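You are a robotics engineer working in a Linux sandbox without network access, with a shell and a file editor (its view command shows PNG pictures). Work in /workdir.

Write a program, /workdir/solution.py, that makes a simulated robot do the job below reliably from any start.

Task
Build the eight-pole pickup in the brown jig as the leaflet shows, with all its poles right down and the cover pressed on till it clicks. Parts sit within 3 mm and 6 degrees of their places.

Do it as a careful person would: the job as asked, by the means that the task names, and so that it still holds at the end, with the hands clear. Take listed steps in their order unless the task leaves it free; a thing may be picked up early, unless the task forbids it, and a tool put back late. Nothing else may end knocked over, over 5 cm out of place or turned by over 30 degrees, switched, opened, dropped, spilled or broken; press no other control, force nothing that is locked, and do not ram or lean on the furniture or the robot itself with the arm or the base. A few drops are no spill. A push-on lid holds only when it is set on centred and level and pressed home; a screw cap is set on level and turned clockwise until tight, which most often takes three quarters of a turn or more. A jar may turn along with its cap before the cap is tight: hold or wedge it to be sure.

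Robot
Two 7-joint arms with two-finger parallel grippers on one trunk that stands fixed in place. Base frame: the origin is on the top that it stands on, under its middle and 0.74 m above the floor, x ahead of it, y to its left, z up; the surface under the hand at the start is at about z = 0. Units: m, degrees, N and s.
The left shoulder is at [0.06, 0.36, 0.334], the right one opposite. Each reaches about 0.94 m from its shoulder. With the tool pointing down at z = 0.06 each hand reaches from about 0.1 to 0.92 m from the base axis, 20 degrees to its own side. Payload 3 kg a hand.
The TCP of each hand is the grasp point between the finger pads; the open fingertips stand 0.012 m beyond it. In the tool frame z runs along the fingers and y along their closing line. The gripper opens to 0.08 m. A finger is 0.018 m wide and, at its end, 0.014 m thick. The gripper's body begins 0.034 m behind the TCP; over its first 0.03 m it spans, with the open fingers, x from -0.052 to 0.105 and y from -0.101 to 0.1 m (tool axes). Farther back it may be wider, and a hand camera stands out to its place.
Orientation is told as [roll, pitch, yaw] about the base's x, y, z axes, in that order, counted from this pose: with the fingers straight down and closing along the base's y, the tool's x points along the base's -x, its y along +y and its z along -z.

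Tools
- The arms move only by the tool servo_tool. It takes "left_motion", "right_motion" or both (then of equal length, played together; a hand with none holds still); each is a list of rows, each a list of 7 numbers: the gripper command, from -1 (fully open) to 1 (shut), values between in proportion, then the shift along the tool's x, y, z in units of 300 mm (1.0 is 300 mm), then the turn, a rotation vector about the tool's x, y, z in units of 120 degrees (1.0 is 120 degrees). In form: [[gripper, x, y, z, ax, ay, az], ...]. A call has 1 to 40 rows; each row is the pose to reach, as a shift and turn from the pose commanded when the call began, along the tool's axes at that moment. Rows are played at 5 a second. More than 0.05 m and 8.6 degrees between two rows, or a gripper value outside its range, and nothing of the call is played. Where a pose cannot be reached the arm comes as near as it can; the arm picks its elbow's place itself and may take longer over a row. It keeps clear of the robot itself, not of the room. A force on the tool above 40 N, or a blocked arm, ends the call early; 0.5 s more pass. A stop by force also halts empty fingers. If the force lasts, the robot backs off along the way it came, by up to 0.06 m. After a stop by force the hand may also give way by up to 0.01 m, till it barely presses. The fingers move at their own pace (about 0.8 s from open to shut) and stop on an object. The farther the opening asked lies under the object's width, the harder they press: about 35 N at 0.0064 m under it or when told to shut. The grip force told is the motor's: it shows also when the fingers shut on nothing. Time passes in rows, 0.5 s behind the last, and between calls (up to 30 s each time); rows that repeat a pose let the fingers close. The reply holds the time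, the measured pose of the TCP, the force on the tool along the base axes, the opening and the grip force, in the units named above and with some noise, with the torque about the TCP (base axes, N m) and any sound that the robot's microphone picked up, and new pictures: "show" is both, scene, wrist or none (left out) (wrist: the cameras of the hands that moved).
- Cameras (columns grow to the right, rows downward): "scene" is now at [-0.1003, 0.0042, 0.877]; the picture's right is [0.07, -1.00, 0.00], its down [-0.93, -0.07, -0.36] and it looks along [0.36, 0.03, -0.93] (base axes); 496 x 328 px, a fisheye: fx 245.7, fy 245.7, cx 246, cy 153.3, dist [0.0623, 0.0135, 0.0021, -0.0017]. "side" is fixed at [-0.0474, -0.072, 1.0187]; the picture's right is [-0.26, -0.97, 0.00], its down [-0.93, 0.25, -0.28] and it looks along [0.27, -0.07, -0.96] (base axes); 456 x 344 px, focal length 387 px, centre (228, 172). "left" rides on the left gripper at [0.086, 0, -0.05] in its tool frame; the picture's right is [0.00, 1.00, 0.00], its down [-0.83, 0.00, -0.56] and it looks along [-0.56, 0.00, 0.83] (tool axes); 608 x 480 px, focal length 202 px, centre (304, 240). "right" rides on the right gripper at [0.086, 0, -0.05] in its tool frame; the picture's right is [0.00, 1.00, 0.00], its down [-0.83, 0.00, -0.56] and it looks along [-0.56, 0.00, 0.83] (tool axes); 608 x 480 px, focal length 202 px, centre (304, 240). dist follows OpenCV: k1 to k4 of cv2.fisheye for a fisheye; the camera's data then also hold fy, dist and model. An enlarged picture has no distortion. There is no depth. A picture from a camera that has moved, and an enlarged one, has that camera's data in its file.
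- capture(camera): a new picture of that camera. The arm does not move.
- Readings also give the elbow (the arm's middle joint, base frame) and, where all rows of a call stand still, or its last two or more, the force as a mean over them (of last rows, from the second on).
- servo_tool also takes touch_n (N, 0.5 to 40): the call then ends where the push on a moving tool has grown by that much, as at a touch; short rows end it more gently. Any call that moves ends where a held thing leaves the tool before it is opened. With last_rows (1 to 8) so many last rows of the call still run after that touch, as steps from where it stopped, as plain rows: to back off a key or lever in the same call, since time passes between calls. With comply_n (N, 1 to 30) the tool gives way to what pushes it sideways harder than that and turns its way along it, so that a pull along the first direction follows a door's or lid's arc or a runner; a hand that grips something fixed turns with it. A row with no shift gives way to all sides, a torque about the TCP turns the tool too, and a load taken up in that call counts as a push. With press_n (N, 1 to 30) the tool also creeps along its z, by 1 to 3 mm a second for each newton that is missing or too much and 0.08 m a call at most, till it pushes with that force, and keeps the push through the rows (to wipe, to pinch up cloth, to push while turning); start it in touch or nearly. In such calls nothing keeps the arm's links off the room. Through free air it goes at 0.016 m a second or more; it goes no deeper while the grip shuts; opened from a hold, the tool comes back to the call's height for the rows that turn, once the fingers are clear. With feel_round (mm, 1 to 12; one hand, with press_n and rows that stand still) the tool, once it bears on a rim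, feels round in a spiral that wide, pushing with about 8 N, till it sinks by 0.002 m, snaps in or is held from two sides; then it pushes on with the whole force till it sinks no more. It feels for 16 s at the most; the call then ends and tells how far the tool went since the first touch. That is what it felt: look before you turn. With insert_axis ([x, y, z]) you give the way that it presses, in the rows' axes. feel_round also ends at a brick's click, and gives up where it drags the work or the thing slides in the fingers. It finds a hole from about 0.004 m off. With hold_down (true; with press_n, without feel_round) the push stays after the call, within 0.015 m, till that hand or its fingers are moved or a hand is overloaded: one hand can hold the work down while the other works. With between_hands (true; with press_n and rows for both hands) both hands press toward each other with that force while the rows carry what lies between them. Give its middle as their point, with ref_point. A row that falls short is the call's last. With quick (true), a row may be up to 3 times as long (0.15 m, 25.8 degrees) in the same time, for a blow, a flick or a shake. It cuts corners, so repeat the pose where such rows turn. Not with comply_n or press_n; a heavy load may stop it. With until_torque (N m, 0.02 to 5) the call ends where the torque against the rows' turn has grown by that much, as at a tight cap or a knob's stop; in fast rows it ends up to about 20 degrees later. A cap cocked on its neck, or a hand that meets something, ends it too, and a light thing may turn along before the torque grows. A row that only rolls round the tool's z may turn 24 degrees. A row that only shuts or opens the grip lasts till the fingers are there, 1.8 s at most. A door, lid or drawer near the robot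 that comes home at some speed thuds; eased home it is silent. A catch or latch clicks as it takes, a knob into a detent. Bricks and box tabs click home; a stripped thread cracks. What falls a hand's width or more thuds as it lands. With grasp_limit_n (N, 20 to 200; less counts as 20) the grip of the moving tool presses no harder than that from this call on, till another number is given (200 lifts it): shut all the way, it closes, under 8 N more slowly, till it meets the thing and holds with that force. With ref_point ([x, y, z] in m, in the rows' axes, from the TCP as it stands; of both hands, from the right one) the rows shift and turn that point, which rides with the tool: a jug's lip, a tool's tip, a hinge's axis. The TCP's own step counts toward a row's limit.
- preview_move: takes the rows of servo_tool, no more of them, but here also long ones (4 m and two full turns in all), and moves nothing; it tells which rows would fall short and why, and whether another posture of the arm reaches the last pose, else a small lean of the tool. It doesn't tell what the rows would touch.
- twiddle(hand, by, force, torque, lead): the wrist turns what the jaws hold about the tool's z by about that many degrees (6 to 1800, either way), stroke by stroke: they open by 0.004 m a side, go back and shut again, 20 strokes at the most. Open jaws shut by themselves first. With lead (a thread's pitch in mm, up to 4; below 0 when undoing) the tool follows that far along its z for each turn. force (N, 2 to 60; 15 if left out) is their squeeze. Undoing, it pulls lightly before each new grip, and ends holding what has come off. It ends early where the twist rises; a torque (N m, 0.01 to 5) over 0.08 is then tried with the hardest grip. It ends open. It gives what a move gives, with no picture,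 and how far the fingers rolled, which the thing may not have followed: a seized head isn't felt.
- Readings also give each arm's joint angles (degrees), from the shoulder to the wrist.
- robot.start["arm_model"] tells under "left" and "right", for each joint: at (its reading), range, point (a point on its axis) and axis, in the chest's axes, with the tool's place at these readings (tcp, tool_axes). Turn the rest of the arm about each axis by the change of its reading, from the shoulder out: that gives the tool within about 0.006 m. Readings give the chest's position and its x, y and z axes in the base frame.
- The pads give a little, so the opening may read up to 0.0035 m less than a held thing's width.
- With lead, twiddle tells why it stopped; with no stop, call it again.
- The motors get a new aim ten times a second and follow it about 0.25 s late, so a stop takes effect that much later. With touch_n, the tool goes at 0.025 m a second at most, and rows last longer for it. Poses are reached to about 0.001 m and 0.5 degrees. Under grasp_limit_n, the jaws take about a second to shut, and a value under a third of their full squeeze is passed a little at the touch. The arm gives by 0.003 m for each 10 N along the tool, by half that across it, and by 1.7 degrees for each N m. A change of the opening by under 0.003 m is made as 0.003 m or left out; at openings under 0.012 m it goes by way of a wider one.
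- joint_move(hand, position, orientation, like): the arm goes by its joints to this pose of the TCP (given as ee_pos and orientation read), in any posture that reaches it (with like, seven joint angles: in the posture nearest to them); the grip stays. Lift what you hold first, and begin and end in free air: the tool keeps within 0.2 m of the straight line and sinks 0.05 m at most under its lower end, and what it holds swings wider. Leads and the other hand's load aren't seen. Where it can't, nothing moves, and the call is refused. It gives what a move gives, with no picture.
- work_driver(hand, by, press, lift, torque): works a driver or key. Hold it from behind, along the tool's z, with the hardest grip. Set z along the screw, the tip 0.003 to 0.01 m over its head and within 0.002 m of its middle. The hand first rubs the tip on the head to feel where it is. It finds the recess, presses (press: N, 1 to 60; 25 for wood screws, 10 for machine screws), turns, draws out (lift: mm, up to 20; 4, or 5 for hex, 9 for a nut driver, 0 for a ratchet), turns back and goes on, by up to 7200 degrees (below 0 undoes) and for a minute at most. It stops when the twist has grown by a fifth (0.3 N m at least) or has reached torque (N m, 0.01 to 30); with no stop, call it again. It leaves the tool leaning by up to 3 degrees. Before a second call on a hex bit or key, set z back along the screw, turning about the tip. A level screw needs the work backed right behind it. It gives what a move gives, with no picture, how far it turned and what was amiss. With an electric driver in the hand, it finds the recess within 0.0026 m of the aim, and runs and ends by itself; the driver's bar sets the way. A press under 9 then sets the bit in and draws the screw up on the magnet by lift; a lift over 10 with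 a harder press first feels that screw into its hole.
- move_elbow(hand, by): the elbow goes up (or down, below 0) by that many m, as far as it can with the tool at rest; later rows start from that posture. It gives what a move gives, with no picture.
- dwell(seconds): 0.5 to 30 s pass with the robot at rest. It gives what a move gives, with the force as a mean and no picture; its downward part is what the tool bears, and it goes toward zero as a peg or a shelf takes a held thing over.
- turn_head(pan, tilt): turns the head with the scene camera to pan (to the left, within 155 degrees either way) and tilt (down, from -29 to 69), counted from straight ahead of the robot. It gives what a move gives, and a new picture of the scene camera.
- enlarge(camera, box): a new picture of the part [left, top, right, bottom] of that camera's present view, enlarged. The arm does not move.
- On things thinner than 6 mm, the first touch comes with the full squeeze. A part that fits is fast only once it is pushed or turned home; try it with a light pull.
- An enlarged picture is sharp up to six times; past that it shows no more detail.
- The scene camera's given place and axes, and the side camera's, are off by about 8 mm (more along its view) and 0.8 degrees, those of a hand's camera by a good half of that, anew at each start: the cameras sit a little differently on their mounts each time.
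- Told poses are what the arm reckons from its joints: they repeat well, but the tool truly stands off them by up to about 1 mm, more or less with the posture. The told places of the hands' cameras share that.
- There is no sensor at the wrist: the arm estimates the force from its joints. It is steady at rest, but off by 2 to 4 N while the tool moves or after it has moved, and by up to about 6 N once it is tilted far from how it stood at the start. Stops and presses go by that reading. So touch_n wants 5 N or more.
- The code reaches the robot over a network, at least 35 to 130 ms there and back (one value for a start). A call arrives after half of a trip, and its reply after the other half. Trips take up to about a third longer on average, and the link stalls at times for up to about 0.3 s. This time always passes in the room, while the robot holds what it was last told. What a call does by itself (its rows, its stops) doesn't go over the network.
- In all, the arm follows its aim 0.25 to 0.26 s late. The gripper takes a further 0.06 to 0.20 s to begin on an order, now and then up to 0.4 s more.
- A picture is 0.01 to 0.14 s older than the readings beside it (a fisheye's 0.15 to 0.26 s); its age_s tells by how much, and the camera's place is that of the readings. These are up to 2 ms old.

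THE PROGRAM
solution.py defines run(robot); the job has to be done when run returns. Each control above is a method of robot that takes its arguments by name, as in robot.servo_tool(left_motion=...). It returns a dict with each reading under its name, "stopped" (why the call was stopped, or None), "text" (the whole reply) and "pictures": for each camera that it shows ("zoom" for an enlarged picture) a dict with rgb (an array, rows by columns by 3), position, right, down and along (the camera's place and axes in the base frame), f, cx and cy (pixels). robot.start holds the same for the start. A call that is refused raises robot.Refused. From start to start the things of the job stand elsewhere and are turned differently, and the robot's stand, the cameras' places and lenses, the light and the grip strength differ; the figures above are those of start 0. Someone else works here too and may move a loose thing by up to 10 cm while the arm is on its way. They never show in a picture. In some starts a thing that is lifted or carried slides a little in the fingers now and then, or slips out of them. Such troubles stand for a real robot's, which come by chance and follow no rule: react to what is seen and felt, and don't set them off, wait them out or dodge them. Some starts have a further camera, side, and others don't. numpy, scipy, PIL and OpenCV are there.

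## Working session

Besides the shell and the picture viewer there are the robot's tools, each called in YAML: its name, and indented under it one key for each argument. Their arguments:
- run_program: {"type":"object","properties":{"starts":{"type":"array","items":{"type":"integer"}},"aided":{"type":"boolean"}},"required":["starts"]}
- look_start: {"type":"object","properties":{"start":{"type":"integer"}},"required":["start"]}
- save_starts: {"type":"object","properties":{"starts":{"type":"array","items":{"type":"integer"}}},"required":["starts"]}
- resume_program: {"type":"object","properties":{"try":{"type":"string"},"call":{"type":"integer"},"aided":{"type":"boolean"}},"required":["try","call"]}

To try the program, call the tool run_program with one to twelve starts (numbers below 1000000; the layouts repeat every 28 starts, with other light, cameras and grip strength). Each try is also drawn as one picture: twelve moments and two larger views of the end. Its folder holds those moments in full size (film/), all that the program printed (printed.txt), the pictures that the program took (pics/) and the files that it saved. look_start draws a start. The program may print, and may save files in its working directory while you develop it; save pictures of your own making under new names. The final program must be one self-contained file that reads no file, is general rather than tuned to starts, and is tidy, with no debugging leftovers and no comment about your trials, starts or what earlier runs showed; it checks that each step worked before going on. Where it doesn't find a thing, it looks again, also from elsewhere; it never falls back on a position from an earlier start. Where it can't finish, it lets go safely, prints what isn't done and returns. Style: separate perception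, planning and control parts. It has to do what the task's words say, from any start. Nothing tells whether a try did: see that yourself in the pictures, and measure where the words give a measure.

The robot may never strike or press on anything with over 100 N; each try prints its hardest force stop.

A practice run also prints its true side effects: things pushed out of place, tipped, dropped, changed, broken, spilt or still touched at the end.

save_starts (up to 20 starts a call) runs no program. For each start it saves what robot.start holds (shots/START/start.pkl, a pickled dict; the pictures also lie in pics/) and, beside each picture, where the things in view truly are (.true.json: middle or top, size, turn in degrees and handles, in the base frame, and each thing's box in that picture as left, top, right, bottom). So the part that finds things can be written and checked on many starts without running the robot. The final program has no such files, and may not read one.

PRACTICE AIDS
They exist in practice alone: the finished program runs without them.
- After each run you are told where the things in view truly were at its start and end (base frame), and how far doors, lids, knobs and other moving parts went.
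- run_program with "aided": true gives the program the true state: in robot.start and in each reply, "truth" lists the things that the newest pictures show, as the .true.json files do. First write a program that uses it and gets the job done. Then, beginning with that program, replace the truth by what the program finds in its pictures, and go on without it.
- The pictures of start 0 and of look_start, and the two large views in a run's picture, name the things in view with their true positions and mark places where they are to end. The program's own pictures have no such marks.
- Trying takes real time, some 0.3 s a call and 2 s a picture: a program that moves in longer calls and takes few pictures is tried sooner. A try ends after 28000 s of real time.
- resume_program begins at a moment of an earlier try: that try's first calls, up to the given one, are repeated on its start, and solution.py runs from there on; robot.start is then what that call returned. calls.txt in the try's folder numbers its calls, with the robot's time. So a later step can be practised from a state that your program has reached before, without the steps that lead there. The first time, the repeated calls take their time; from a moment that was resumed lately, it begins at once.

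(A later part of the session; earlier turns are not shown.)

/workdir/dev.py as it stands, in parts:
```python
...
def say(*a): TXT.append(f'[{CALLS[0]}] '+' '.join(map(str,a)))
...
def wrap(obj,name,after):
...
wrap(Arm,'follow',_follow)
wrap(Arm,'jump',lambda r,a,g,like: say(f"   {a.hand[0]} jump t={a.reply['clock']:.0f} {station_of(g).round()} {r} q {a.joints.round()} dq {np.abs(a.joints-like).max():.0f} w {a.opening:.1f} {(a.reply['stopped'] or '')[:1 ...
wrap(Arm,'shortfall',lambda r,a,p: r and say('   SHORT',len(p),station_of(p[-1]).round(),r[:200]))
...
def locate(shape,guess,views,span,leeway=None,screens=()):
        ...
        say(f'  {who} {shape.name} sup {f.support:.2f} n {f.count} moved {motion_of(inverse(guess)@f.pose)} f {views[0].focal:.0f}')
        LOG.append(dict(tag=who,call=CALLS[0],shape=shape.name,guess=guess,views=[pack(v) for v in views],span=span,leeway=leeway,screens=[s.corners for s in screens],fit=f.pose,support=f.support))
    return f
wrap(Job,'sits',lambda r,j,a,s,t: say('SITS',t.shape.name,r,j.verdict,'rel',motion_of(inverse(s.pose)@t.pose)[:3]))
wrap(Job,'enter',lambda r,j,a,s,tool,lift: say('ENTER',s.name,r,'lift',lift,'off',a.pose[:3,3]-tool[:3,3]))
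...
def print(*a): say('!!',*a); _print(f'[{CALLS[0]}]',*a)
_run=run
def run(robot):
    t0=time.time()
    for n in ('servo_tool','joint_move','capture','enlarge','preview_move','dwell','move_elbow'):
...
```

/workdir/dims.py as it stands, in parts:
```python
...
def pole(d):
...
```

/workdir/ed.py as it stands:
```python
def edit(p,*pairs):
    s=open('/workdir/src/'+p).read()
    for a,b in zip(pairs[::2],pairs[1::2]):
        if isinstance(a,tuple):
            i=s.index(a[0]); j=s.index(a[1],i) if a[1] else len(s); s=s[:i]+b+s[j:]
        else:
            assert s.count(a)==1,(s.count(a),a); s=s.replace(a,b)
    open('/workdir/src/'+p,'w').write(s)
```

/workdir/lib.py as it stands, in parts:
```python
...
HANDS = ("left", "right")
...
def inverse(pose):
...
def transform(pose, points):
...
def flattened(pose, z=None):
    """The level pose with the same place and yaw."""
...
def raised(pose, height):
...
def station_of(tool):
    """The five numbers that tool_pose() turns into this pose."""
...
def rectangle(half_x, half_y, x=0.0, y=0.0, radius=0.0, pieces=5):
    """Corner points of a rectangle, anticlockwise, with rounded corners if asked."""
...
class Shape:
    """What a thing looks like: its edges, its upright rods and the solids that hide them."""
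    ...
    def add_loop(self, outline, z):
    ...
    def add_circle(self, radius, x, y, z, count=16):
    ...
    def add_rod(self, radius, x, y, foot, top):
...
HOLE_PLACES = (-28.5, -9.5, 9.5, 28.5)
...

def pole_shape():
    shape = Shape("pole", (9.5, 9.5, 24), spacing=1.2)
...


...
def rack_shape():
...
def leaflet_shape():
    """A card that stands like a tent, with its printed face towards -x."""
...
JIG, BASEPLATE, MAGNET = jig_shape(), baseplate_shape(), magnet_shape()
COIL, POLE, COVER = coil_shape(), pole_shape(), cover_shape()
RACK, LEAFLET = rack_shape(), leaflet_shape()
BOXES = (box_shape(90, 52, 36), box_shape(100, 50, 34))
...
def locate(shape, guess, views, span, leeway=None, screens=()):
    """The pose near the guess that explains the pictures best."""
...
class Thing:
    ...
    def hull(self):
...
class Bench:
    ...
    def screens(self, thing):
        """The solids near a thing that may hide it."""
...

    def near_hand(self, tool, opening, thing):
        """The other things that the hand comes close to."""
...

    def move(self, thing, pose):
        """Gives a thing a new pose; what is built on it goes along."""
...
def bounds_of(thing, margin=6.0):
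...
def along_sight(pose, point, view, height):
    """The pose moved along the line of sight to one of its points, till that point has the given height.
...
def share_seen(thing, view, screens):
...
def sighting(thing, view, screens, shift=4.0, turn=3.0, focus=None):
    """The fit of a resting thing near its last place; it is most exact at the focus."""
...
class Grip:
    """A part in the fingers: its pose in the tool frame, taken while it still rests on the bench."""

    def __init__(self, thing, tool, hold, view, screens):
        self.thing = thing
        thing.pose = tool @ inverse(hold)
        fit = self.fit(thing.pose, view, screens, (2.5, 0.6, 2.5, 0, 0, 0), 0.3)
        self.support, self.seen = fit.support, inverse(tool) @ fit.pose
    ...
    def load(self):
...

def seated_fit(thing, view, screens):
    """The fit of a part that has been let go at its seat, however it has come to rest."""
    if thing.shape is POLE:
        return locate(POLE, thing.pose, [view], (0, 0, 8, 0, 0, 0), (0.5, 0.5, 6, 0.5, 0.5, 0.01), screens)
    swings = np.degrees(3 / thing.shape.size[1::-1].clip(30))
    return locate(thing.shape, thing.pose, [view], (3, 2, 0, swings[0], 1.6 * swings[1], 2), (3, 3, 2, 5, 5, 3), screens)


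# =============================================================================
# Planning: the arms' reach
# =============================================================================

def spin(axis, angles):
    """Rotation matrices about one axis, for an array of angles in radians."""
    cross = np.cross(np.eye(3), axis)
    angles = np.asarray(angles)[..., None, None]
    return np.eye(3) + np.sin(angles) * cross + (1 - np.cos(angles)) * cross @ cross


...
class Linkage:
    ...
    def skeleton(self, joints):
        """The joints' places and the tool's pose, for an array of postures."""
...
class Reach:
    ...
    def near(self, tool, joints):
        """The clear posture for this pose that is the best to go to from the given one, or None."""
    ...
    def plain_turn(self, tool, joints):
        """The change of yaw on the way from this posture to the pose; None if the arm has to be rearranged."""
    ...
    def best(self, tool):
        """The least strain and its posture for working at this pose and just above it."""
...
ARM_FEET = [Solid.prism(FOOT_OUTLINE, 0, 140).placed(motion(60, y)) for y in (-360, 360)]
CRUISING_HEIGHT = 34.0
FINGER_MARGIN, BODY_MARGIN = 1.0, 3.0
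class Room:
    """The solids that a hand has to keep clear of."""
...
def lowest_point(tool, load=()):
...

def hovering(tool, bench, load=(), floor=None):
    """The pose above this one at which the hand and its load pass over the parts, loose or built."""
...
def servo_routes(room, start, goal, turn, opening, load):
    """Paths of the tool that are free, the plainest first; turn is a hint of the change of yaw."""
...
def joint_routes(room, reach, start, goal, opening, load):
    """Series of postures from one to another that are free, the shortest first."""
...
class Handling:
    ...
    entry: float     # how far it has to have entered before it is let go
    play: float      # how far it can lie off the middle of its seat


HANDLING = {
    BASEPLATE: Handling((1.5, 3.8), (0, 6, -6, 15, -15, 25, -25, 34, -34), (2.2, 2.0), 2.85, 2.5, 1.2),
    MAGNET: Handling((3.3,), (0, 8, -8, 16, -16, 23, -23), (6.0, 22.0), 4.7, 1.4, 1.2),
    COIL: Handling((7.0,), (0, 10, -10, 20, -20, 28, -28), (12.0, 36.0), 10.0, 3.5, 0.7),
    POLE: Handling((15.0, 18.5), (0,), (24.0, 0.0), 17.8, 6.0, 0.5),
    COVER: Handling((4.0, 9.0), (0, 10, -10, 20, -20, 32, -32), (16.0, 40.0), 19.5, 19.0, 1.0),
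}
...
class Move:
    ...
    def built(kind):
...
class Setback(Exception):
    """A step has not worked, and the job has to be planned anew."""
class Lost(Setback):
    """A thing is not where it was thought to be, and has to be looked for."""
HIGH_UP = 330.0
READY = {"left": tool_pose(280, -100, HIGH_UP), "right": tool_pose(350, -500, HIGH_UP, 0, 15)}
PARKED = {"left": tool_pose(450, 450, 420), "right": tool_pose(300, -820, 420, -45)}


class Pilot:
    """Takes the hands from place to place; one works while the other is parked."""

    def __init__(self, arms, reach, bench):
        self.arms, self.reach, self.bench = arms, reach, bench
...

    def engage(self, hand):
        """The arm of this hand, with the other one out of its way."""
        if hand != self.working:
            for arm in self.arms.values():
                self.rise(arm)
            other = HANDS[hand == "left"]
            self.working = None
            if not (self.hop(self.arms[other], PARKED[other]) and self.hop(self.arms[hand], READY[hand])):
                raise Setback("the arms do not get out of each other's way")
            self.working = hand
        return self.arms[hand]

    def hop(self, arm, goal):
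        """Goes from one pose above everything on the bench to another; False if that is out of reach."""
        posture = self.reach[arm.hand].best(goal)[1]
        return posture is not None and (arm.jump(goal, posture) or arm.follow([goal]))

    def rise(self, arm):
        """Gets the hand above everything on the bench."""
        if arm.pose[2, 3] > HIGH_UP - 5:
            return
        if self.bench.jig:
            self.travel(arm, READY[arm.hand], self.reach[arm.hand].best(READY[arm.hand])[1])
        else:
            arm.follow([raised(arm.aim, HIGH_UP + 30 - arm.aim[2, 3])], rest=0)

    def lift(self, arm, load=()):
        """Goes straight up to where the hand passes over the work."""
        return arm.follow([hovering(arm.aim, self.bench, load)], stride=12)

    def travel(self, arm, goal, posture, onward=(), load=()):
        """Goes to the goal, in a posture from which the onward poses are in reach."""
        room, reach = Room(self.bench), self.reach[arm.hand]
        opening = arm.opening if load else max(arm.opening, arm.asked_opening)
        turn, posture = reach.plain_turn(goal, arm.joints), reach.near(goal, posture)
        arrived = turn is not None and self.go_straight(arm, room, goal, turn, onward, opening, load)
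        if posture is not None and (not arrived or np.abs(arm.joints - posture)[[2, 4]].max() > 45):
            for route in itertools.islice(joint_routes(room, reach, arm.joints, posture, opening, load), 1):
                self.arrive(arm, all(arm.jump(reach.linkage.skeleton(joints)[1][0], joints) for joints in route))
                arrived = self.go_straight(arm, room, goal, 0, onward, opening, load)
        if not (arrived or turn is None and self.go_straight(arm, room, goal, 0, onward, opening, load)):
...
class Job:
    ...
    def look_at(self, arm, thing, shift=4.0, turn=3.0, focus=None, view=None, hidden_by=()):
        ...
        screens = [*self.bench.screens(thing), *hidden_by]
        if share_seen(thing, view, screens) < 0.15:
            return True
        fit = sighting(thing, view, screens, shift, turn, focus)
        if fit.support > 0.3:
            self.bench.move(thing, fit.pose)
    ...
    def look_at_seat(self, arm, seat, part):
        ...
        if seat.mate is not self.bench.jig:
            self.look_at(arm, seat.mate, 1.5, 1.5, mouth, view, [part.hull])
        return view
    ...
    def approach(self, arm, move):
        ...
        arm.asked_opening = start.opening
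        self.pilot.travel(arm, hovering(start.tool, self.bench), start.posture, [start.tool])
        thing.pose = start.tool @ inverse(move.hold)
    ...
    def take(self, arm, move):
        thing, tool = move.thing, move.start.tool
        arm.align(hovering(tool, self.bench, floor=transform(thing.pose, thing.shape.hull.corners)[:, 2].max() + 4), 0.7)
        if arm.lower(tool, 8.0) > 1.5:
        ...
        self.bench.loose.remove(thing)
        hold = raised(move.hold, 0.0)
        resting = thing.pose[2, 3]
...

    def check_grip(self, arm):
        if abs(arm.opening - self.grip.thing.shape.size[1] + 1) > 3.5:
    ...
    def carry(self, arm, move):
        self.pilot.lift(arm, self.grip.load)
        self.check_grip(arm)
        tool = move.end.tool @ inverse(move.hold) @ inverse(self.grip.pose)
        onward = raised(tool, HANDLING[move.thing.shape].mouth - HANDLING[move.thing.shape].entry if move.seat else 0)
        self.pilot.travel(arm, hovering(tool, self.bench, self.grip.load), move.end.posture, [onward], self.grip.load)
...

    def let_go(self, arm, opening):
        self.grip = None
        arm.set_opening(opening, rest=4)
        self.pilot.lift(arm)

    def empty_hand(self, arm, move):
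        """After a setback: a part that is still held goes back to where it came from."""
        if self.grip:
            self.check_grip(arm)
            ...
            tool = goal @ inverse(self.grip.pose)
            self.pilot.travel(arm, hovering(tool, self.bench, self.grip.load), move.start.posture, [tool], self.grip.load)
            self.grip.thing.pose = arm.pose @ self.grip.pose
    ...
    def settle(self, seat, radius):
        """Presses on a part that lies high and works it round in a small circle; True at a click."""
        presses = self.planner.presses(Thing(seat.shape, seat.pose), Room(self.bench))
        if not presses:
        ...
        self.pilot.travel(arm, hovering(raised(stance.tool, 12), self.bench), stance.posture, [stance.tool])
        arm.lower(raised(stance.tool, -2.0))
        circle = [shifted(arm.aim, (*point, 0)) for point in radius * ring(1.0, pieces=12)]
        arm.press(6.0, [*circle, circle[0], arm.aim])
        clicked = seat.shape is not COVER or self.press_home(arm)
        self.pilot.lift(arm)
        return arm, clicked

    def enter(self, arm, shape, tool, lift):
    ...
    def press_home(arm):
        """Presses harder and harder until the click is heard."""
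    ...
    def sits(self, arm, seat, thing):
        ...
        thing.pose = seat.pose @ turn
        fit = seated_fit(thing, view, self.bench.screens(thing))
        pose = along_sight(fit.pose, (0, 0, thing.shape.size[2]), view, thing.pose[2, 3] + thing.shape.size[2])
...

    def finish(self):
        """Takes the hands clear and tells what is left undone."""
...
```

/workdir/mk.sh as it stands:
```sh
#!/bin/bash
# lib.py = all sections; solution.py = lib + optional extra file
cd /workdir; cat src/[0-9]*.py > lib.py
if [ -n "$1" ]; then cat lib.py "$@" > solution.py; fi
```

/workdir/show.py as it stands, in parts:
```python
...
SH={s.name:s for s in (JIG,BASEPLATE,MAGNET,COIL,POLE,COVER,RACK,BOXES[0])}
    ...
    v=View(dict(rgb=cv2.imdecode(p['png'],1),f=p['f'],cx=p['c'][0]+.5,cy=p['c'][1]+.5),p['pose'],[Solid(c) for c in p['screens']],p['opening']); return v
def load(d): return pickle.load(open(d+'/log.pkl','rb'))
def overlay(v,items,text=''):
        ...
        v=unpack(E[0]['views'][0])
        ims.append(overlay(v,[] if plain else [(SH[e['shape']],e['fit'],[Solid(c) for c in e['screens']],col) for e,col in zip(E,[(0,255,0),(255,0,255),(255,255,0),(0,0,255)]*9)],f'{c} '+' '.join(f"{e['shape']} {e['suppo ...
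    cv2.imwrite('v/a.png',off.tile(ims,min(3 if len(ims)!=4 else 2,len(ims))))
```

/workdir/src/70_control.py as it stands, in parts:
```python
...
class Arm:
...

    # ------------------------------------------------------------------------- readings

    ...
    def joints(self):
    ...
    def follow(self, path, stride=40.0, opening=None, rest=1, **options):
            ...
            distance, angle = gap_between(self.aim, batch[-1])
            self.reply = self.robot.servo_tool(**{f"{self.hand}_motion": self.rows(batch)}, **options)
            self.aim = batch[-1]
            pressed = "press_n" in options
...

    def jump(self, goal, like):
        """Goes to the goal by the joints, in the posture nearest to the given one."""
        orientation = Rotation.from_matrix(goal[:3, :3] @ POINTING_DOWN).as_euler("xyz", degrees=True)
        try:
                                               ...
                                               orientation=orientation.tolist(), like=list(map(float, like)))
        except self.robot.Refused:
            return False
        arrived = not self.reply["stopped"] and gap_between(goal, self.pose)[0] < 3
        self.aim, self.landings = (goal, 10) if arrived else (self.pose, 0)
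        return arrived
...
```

run_program:
  starts: [0]

```text
start 0: the program ran to its end; ended at 17 s after 149 calls; force stops 0; side effects: none; picture: runs/017_start0/film.png
truly, at the start (base frame, m): brass baseplate middle [0.246, -0.26, 0.009], turned 130.0 degrees; flat ceramic magnet middle [0.143, -0.117, 0.003], turned -122.0 degrees; wound copper coil middle [0.225, -0.043, 0.006], turned 2.0 degrees; wound copper coil middle [0.111, -0.219, 0.006], turned 71.0 degrees; steel pole piece middle [0.341, -0.415, 0.012], turned -29.0 degrees; steel pole piece middle [0.435, -0.035, 0.012], turned -109.0 degrees; steel pole piece middle [0.454, -0.104, 0.012], turned 95.0 degrees; steel pole piece middle [0.281, -0.369, 0.012], turned 123.0 degrees; steel pole piece middle [0.346, -0.313, 0.012], turned 35.0 degrees; steel pole piece middle [0.389, -0.189, 0.012], turned -40.0 degrees; cream pickup cover middle [0.34, -0.066, 0.008], turned -6.0 degrees; boxed tuner set middle [0.3, -0.575, 0.017], turned -90.0 degrees; pickup leaflet middle [0.581, -0.15, 0.133], turned -90.0 degrees; carton leaflet middle [0.504, -0.72, 0.133], turned -90.0 degrees; boxed knob set middle [0.3, -0.7, 0.015], turned -90.0 degrees; boxed pickup middle [0.225, -0.46, 0.018], turned 0.0 degrees
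truly, at the end (base frame, m): brass baseplate middle [0.246, -0.26, 0.009], turned 130.0 degrees; flat ceramic magnet middle [0.143, -0.117, 0.003], turned -122.0 degrees; wound copper coil middle [0.225, -0.043, 0.006], turned 2.0 degrees; wound copper coil middle [0.111, -0.219, 0.006], turned 71.0 degrees; steel pole piece middle [0.435, -0.035, 0.012], turned -109.0 degrees; steel pole piece middle [0.454, -0.104, 0.012], turned 95.0 degrees; cream pickup cover middle [0.34, -0.066, 0.008], turned -6.0 degrees; pickup leaflet middle [0.581, -0.15, 0.133], turned -90.0 degrees; brown shipping carton back top flap middle [0.204, -0.78, 0.011], turned to 0.0 degrees (shut 90.0, open 0.0); brown shipping carton back wall middle [0.115, -0.78, 0.011], turned to 178.0 degrees (shut 90.0, open 0.0)
truly, parts that move: brown shipping carton left top flap turns from 90 (shut) to 0 (open) degrees: 0 at the start, 0 to 0 on the way, 0 at the end; brown shipping carton back top flap turns from 90 (shut) to 0 (open) degrees: 0 at the start, 0 to 0 on the way, 0 at the end; brown shipping carton back wall turns from 90 (shut) to 0 (open) degrees: 178 at the start, 178 to 178 on the way, 178 at the end
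[ 161.  -773.5  440.7] True [ 10.  -60.2 -54.2 122.7 -47.5 101.8  29.5] 8.7
new [ 10.  -60.2 -54.2 122.7 -47.5 101.8  29.5] 
m. m. m. m. m. m. m. m.  y=-170
m. m. m. m. m. m. m. m.  y=-210
-X -X -X m. m. m. m. m.  y=-250
-X -X -X -X m. m. m. m.  y=-290
-X -X -X -X m. m. m. m.  y=-330
-X -X -X -X m. m. m. m.  y=-370
-X -X -X -X mX -X -X -X  y=-410
-X -X -X -X -X -X -X -X  y=-450
-X -X -X -X -X -X -X -X  y=-490

row 3, 4, 5, 6, 7 (row 3: the arm is stretched; short by 0.112 m and 16.0 degrees; no clear posture reaches the last pose from here)
```

```bash
cd /workdir && python - <<'EOF'
from ed import edit
edit('20_parts.py',
'''def pole_shape():''','''@functools.lru_cache(maxsize=None)
def coil_face(filled):
    """The top of a built coil, with the heads of the poles in these holes."""
    shape = Shape("coil", COIL.size, spacing=3.0)
    shape.add_loop(rectangle(44.5, 11.25, radius=9.0), 12.0)
    for x in HOLE_PLACES:
        if x in filled:
            shape.add_circle(3.98, x, 0, 18.2, count=14)
        else:
            shape.add_circle(5.17, x, 0, 12.0, count=40)
    for side in (-1, 1):
        shape.add_circle(2.12, side * 40.27, 0, 12.0, count=20)
    return shape


def pole_head():
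    """What shows of a pole in its seat."""
    shape = Shape("pole", (9.5, 9.5, 24), spacing=0.8)
    shape.add_rod(4.75, 0, 0, 19.0, 22.8)
    shape.add_circle(3.98, 0, 0, 24.0, count=36)
    return shape


def pole_shape():''',
'RACK, LEAFLET = rack_shape(), leaflet_shape()','POLE_HEAD, RACK, LEAFLET = pole_head(), rack_shape(), leaflet_shape()')
edit('40_survey.py',
'''    def near_hand(self''','''    def looks_of(self, thing):
        """The shape by which a thing is found best as it now stands."""
        if thing.shape is not COIL or thing not in self.built:
            return thing.shape
        places = [transform(inverse(thing.pose), pole.place)[0] for pole in self.built if pole.mate is thing]
        return coil_face(tuple(x for x in HOLE_PLACES if any(abs(x - place) < 5 for place in places)))

    def near_hand(self''')
edit('45_inspection.py',
('def seated_fit',None),'''def seated_fit(thing, view, screens):
    """The fit of a part that has been let go at its seat, however it has come to rest."""
    if thing.shape is POLE:
        return locate(POLE_HEAD, thing.pose, [view], (2.5, 2.5, 0, 0, 0, 0), (2.5, 2.5, 0, 0, 0, 0), screens)
    swings = np.degrees(3 / thing.shape.size[1::-1].clip(30))
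    return locate(thing.shape, thing.pose, [view], (3, 2, 0, swings[0], 1.6 * swings[1], 2), (3, 3, 2, 5, 5, 3), screens)


def seated_pose(thing, view, screens):
    """Where a part lies in its seat, or None if it is not there or not right down."""
    fit, (length, width, height) = seated_fit(thing, view, screens), thing.shape.size
    pose = along_sight(fit.pose, (0, 0, height), view, thing.pose[2, 3] + height)
    astray = np.linalg.norm(transform(pose, (0, 0, height)) - transform(thing.pose, (0, 0, height)))
    uneven = np.abs(pose[2, :2] * (length, width)).max()
    if fit.support > (0.45 if thing.shape is POLE else 0.3) and astray < (1.3 if thing.shape is POLE else 2.4) and uneven < 2:
        return flattened(pose, thing.pose[2, 3])
    return None
''')
edit('60_planning.py','CRUISING_HEIGHT = 34.0','CRUISING_HEIGHT = 40.0',
'    play: float      # how far it can lie off the middle of its seat\n','',
'2.85, 2.5, 1.2)','2.85, 2.5)','4.7, 1.4, 1.2)','4.7, 1.4)','10.0, 3.5, 0.7)','10.0, 3.5)','17.8, 6.0, 0.5)','17.8, 6.0)','19.5, 19.0, 1.0)','19.5, 19.0)',
('def hovering','# ------'),'''def passing_height(bench, *others):
    """The height at which a hand and its load pass over the parts, loose or built."""
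    return max([CRUISING_HEIGHT, *(thing.hull.high[2] + 9 for thing in [*bench.built, *bench.loose, *others])])


def hovering(tool, floor, load=()):
    """The lowest pose above this one at which the hand and its load are over that floor."""
    return raised(tool, max(0.0, floor - lowest_point(tool, load)))


''')
edit('70_control.py',
'''            self.reply = self.robot.servo_tool(**{f"{self.hand}_motion": self.rows(batch)}, **options)
''','''            self.reply = self.robot.servo_tool(**{f"{self.hand}_motion": self.rows(batch)}, **options)
''',
'''    def jump(self, goal, like):
        """Goes to the goal by the joints, in the posture nearest to the given one."""
''','''    def raise_elbow(self):
        self.reply = self.robot.move_elbow(hand=self.hand, by=0.3)
        self.aim, self.landings = self.pose, 0

    def jump(self, like, goal=None):
        """Goes by the joints to this posture, or to the goal in the posture nearest to it."""
        goal = self.linkage.skeleton(like)[1][0] if goal is None else goal
''')
edit('75_pilot.py',
('PARKED = ','\n\n\nclass Pilot'),'PARKED = {"left": (-12, -29, 0, 134, 0, 74, -12), "right": (7, -44, -56, 121, -35, 88, 7)}',
('    def engage',None),'''    def engage(self, hand):
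        """The arm of this hand, with the other one out of its way."""
        if hand != self.working:
            self.working = None
            for arm in self.arms.values():
                self.rise(arm)
            if not (self.park(self.arms[HANDS[hand == "left"]]) and self.hop(self.arms[hand], READY[hand])):
                raise Setback("the arms do not get out of each other's way")
            self.working = hand
        return self.arms[hand]

    def park(self, arm):
        """Puts an arm aside, with the housing of its shoulder turned away from the work."""
        posture = np.array(PARKED[arm.hand], float)
        return arm.jump(posture) or self.hop(arm, READY[arm.hand]) and arm.jump(posture)

    def hop(self, arm, goal):
        """Goes from one pose above everything on the bench to another; False if that is out of reach."""
        posture = self.reach[arm.hand].best(goal)[1]
        return posture is not None and (arm.jump(posture, goal) or arm.follow([goal]))

    def rise(self, arm):
        """Gets the hand above everything on the bench."""
        if arm.pose[2, 3] > HIGH_UP - 5:
            return
        ready = READY[arm.hand]
        if not (self.bench.jig and self.find_way(arm, ready, self.reach[arm.hand].best(ready)[1])):
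            arm.follow([raised(arm.aim, HIGH_UP + 30 - arm.aim[2, 3])], rest=0)

    def lift(self, arm, load=(), over=()):
        """Goes straight up to where the hand passes over the work."""
        return arm.follow([hovering(arm.aim, passing_height(self.bench, *over), load)], stride=12)

    def travel(self, arm, tool, posture, load=(), over=()):
        """Goes to hover over this pose, in a posture from which the hand can go down to it and up again."""
        goal = hovering(tool, passing_height(self.bench, *over), load)
        if not self.find_way(arm, goal, posture, [tool, raised(goal, 30)], load):
            self.reach[arm.hand].refused.append(tool)
            raise Setback(f"the {arm.hand} arm finds no way to {tool[:3, 3].round()}")

    def find_way(self, arm, goal, posture, onward=(), load=()):
        """Goes straight if the arm can, and else rearranges it on the way."""
        room, reach = Room(self.bench), self.reach[arm.hand]
        opening = arm.opening if load else max(arm.opening, arm.asked_opening)
        turn, posture = reach.plain_turn(goal, arm.joints), reach.near(goal, posture)
        if turn is not None and self.go_straight(arm, room, goal, turn, onward, opening, load):
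            if abs(arm.joints[4] - posture[4]) > 45:
                arm.raise_elbow()
            return True
        for skipped in range(3 if posture is not None else 0):
            routes = joint_routes(room, reach, arm.joints, posture, opening, load)
            route = next(itertools.islice(routes, 2 * skipped, None), None)
            if route is None or all(arm.jump(joints) for joints in route):
                break
            self.check_unhindered(arm)
        return self.go_straight(arm, room, goal, 0, onward, opening, load)

    def go_straight(self, arm, room, goal, turn, onward, opening, load):
        for path in itertools.islice(servo_routes(room, arm.aim, goal, turn, opening, load), 2):
            if not arm.shortfall([*path, *onward]):
                arrived = arm.follow(path)
                self.check_unhindered(arm)
                return arrived
        return False

    @staticmethod
    def check_unhindered(arm):
        if arm.reply["stopped"]:
            raise Lost(f"the {arm.hand} arm was stopped on its way")
''')
edit('70_control.py','''        except self.robot.Refused:
            return False
''','''        except self.robot.Refused:
            self.reply = {**self.reply, "stopped": None}
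            return False
''')
edit('80_task.py',
'''        if share_seen(thing, view, screens) < 0.15:
            return True
        fit = sighting(thing, view, screens, shift, turn, focus)
''','''        looks = Thing(self.bench.looks_of(thing), thing.pose)
        if share_seen(looks, view, screens) < 0.15:
            return True
        fit = sighting(looks, view, screens, shift, turn, focus)
''',
'seat.mate, 1.5, 1.5, mouth','seat.mate, 2.0, 1.5, mouth',
'self.pilot.travel(arm, hovering(start.tool, self.bench), start.posture, [start.tool])','self.pilot.travel(arm, start.tool, start.posture)',
"hovering(tool, self.bench, floor=transform(thing.pose, thing.shape.hull.corners)[:, 2].max() + 4)","hovering(tool, thing.hull.high[2] + 4)",
('        hold = raised(move.hold, 0.0)','    def check_grip'),'''        centred = arm.pose @ inverse(move.hold)
        thing.pose = raised(centred, thing.pose[2, 3] - centred[2, 3])
        self.grip = Grip(thing, arm.pose, arm.look_at(bounds_of(thing)), self.bench.screens(thing))

''',
('        onward = raised(tool, HANDLING','        self.check_grip(arm)\n        self.grip.thing.pose'),'''        handling = HANDLING[move.thing.shape]
        tool = raised(tool, handling.mouth - handling.entry if move.seat else 0)
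        self.pilot.travel(arm, tool, move.end.posture, self.grip.load)
''',
('    def let_go','    def empty_hand'),'''    def let_go(self, arm, opening):
        over, self.grip = [self.grip.thing] if self.grip else [], None
        for thing in over:
            thing.pose = arm.pose @ self.held
        arm.set_opening(opening, rest=4)
        self.pilot.lift(arm, over=over)

''',
"            self.pilot.travel(arm, hovering(tool, self.bench, self.grip.load), move.start.posture, [tool], self.grip.load)","            self.pilot.travel(arm, tool, move.start.posture, self.grip.load)",
('        presses = self.planner.presses(Thing','        arm.lower(raised(stance.tool, -2.0))'),'''        part = Thing(seat.shape, seat.pose)
        presses = self.planner.presses(part, Room(self.bench))
        if not presses:
            raise Lost(f"the {seat.shape.name} cannot be pressed down")
        _, hand, _, stance = presses[0]
        arm = self.pilot.engage(hand)
        arm.asked_opening = stance.opening
        self.pilot.travel(arm, stance.tool, stance.posture, over=[Thing(seat.shape, raised(seat.pose, 8))])
''',
'''        clicked = seat.shape is not COVER or self.press_home(arm)
        self.pilot.lift(arm)
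''','''        clicked = seat.shape is not COVER or self.press_home(arm)
        self.pilot.lift(arm, over=[Thing(seat.shape, raised(seat.pose, 4))])
        arm.set_opening(seat.shape.size[1] + 15, rest=4)
''',
('        fit = seated_fit(thing','    def finish'),'''        pose = seated_pose(thing, view, self.bench.screens(thing))
        if pose is not None:
            thing.pose = pose
        return pose is not None

''')
edit('80_task.py',('    def let_go','    def empty_hand'),'''    def let_go(self, arm, opening):
        released = [Thing(self.grip.thing.shape, arm.pose @ self.grip.pose)] if self.grip else []
        self.grip = None
        arm.set_opening(opening, rest=4)
        self.pilot.lift(arm, over=released)

''')
edit('45_inspection.py','''    def __init__(self, thing, tool, hold, view, screens):
        self.thing = thing
        thing.pose = tool @ inverse(hold)
''','''    def __init__(self, thing, tool, view, screens):
        self.thing = thing
''')
s=open('dev.py').read()
s=s.replace("""wrap(Arm,'jump',lambda r,a,g,like: say(f"   {a.hand[0]} jump t={a.reply['clock']:.0f} {station_of(g).round()} {r}""","""wrap(Arm,'raise_elbow',lambda r,a: say('   elbow',a.joints.round()))
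wrap(Arm,'jump',lambda r,a,like,g=None: say(f"   {a.hand[0]} jump t={a.reply['clock']:.0f} {station_of(a.pose).round()} {r}""")
s=s.replace("wrap(Job,'sits',lambda r,j,a,s,t: say('SITS',t.shape.name,r,j.verdict,'rel'","wrap(Job,'sits',lambda r,j,a,s,t: say('SITS',t.shape.name,r,'rel'")
s=s.replace("_run=run\n","_run=run\nMOST_SETBACKS=5\n")
s=s.replace("shape=shape.name,guess","shape=shape.name,obj=None if shape in (JIG,BASEPLATE,MAGNET,COIL,POLE,COVER,RACK,*BOXES) else (shape.points,shape.tangents),guess")
open('dev.py','w').write(s)
s=open('show.py').read()
s=s.replace("def load(d)","def shape_of(e):\n    if not e.get('obj'): return SH[e['shape']]\n    s=Shape(e['shape'],SH[e['shape']].size); s.points,s.tangents=e['obj']; return s\ndef load(d)").replace("(SH[e['shape']],e['fit']","(shape_of(e),e['fit']")
open('show.py','w').write(s)
EOF
grep -n "hovering\|\.play" src/*.py t_pl.py; ./mk.sh dev.py; python -m pyflakes lib.py 2>/dev/null; python -c "import solution"
```

```text
src/60_planning.py:124:def hovering(tool, floor, load=()):
src/75_pilot.py:54:        return arm.follow([hovering(arm.aim, passing_height(self.bench, *over), load)], stride=12)
src/75_pilot.py:58:        goal = hovering(tool, passing_height(self.bench, *over), load)
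src/80_task.py:120:        arm.align(hovering(tool, thing.hull.high[2] + 4), 0.7)
```

```bash
cd /workdir && python - <<'EOF'
from ed import edit
edit('75_pilot.py','''        if arm.pose[2, 3] > HIGH_UP - 5:
            return
        ready = READY[arm.hand]
        if not (self.bench.jig and self.find_way(arm, ready, self.reach[arm.hand].best(ready)[1])):
''','''        if arm.pose[2, 3] < HIGH_UP - 5 and not (self.bench.jig and self.find_way(arm, READY[arm.hand], arm.joints)):
''')
EOF
./mk.sh dev.py
```

```text
(no output)
```

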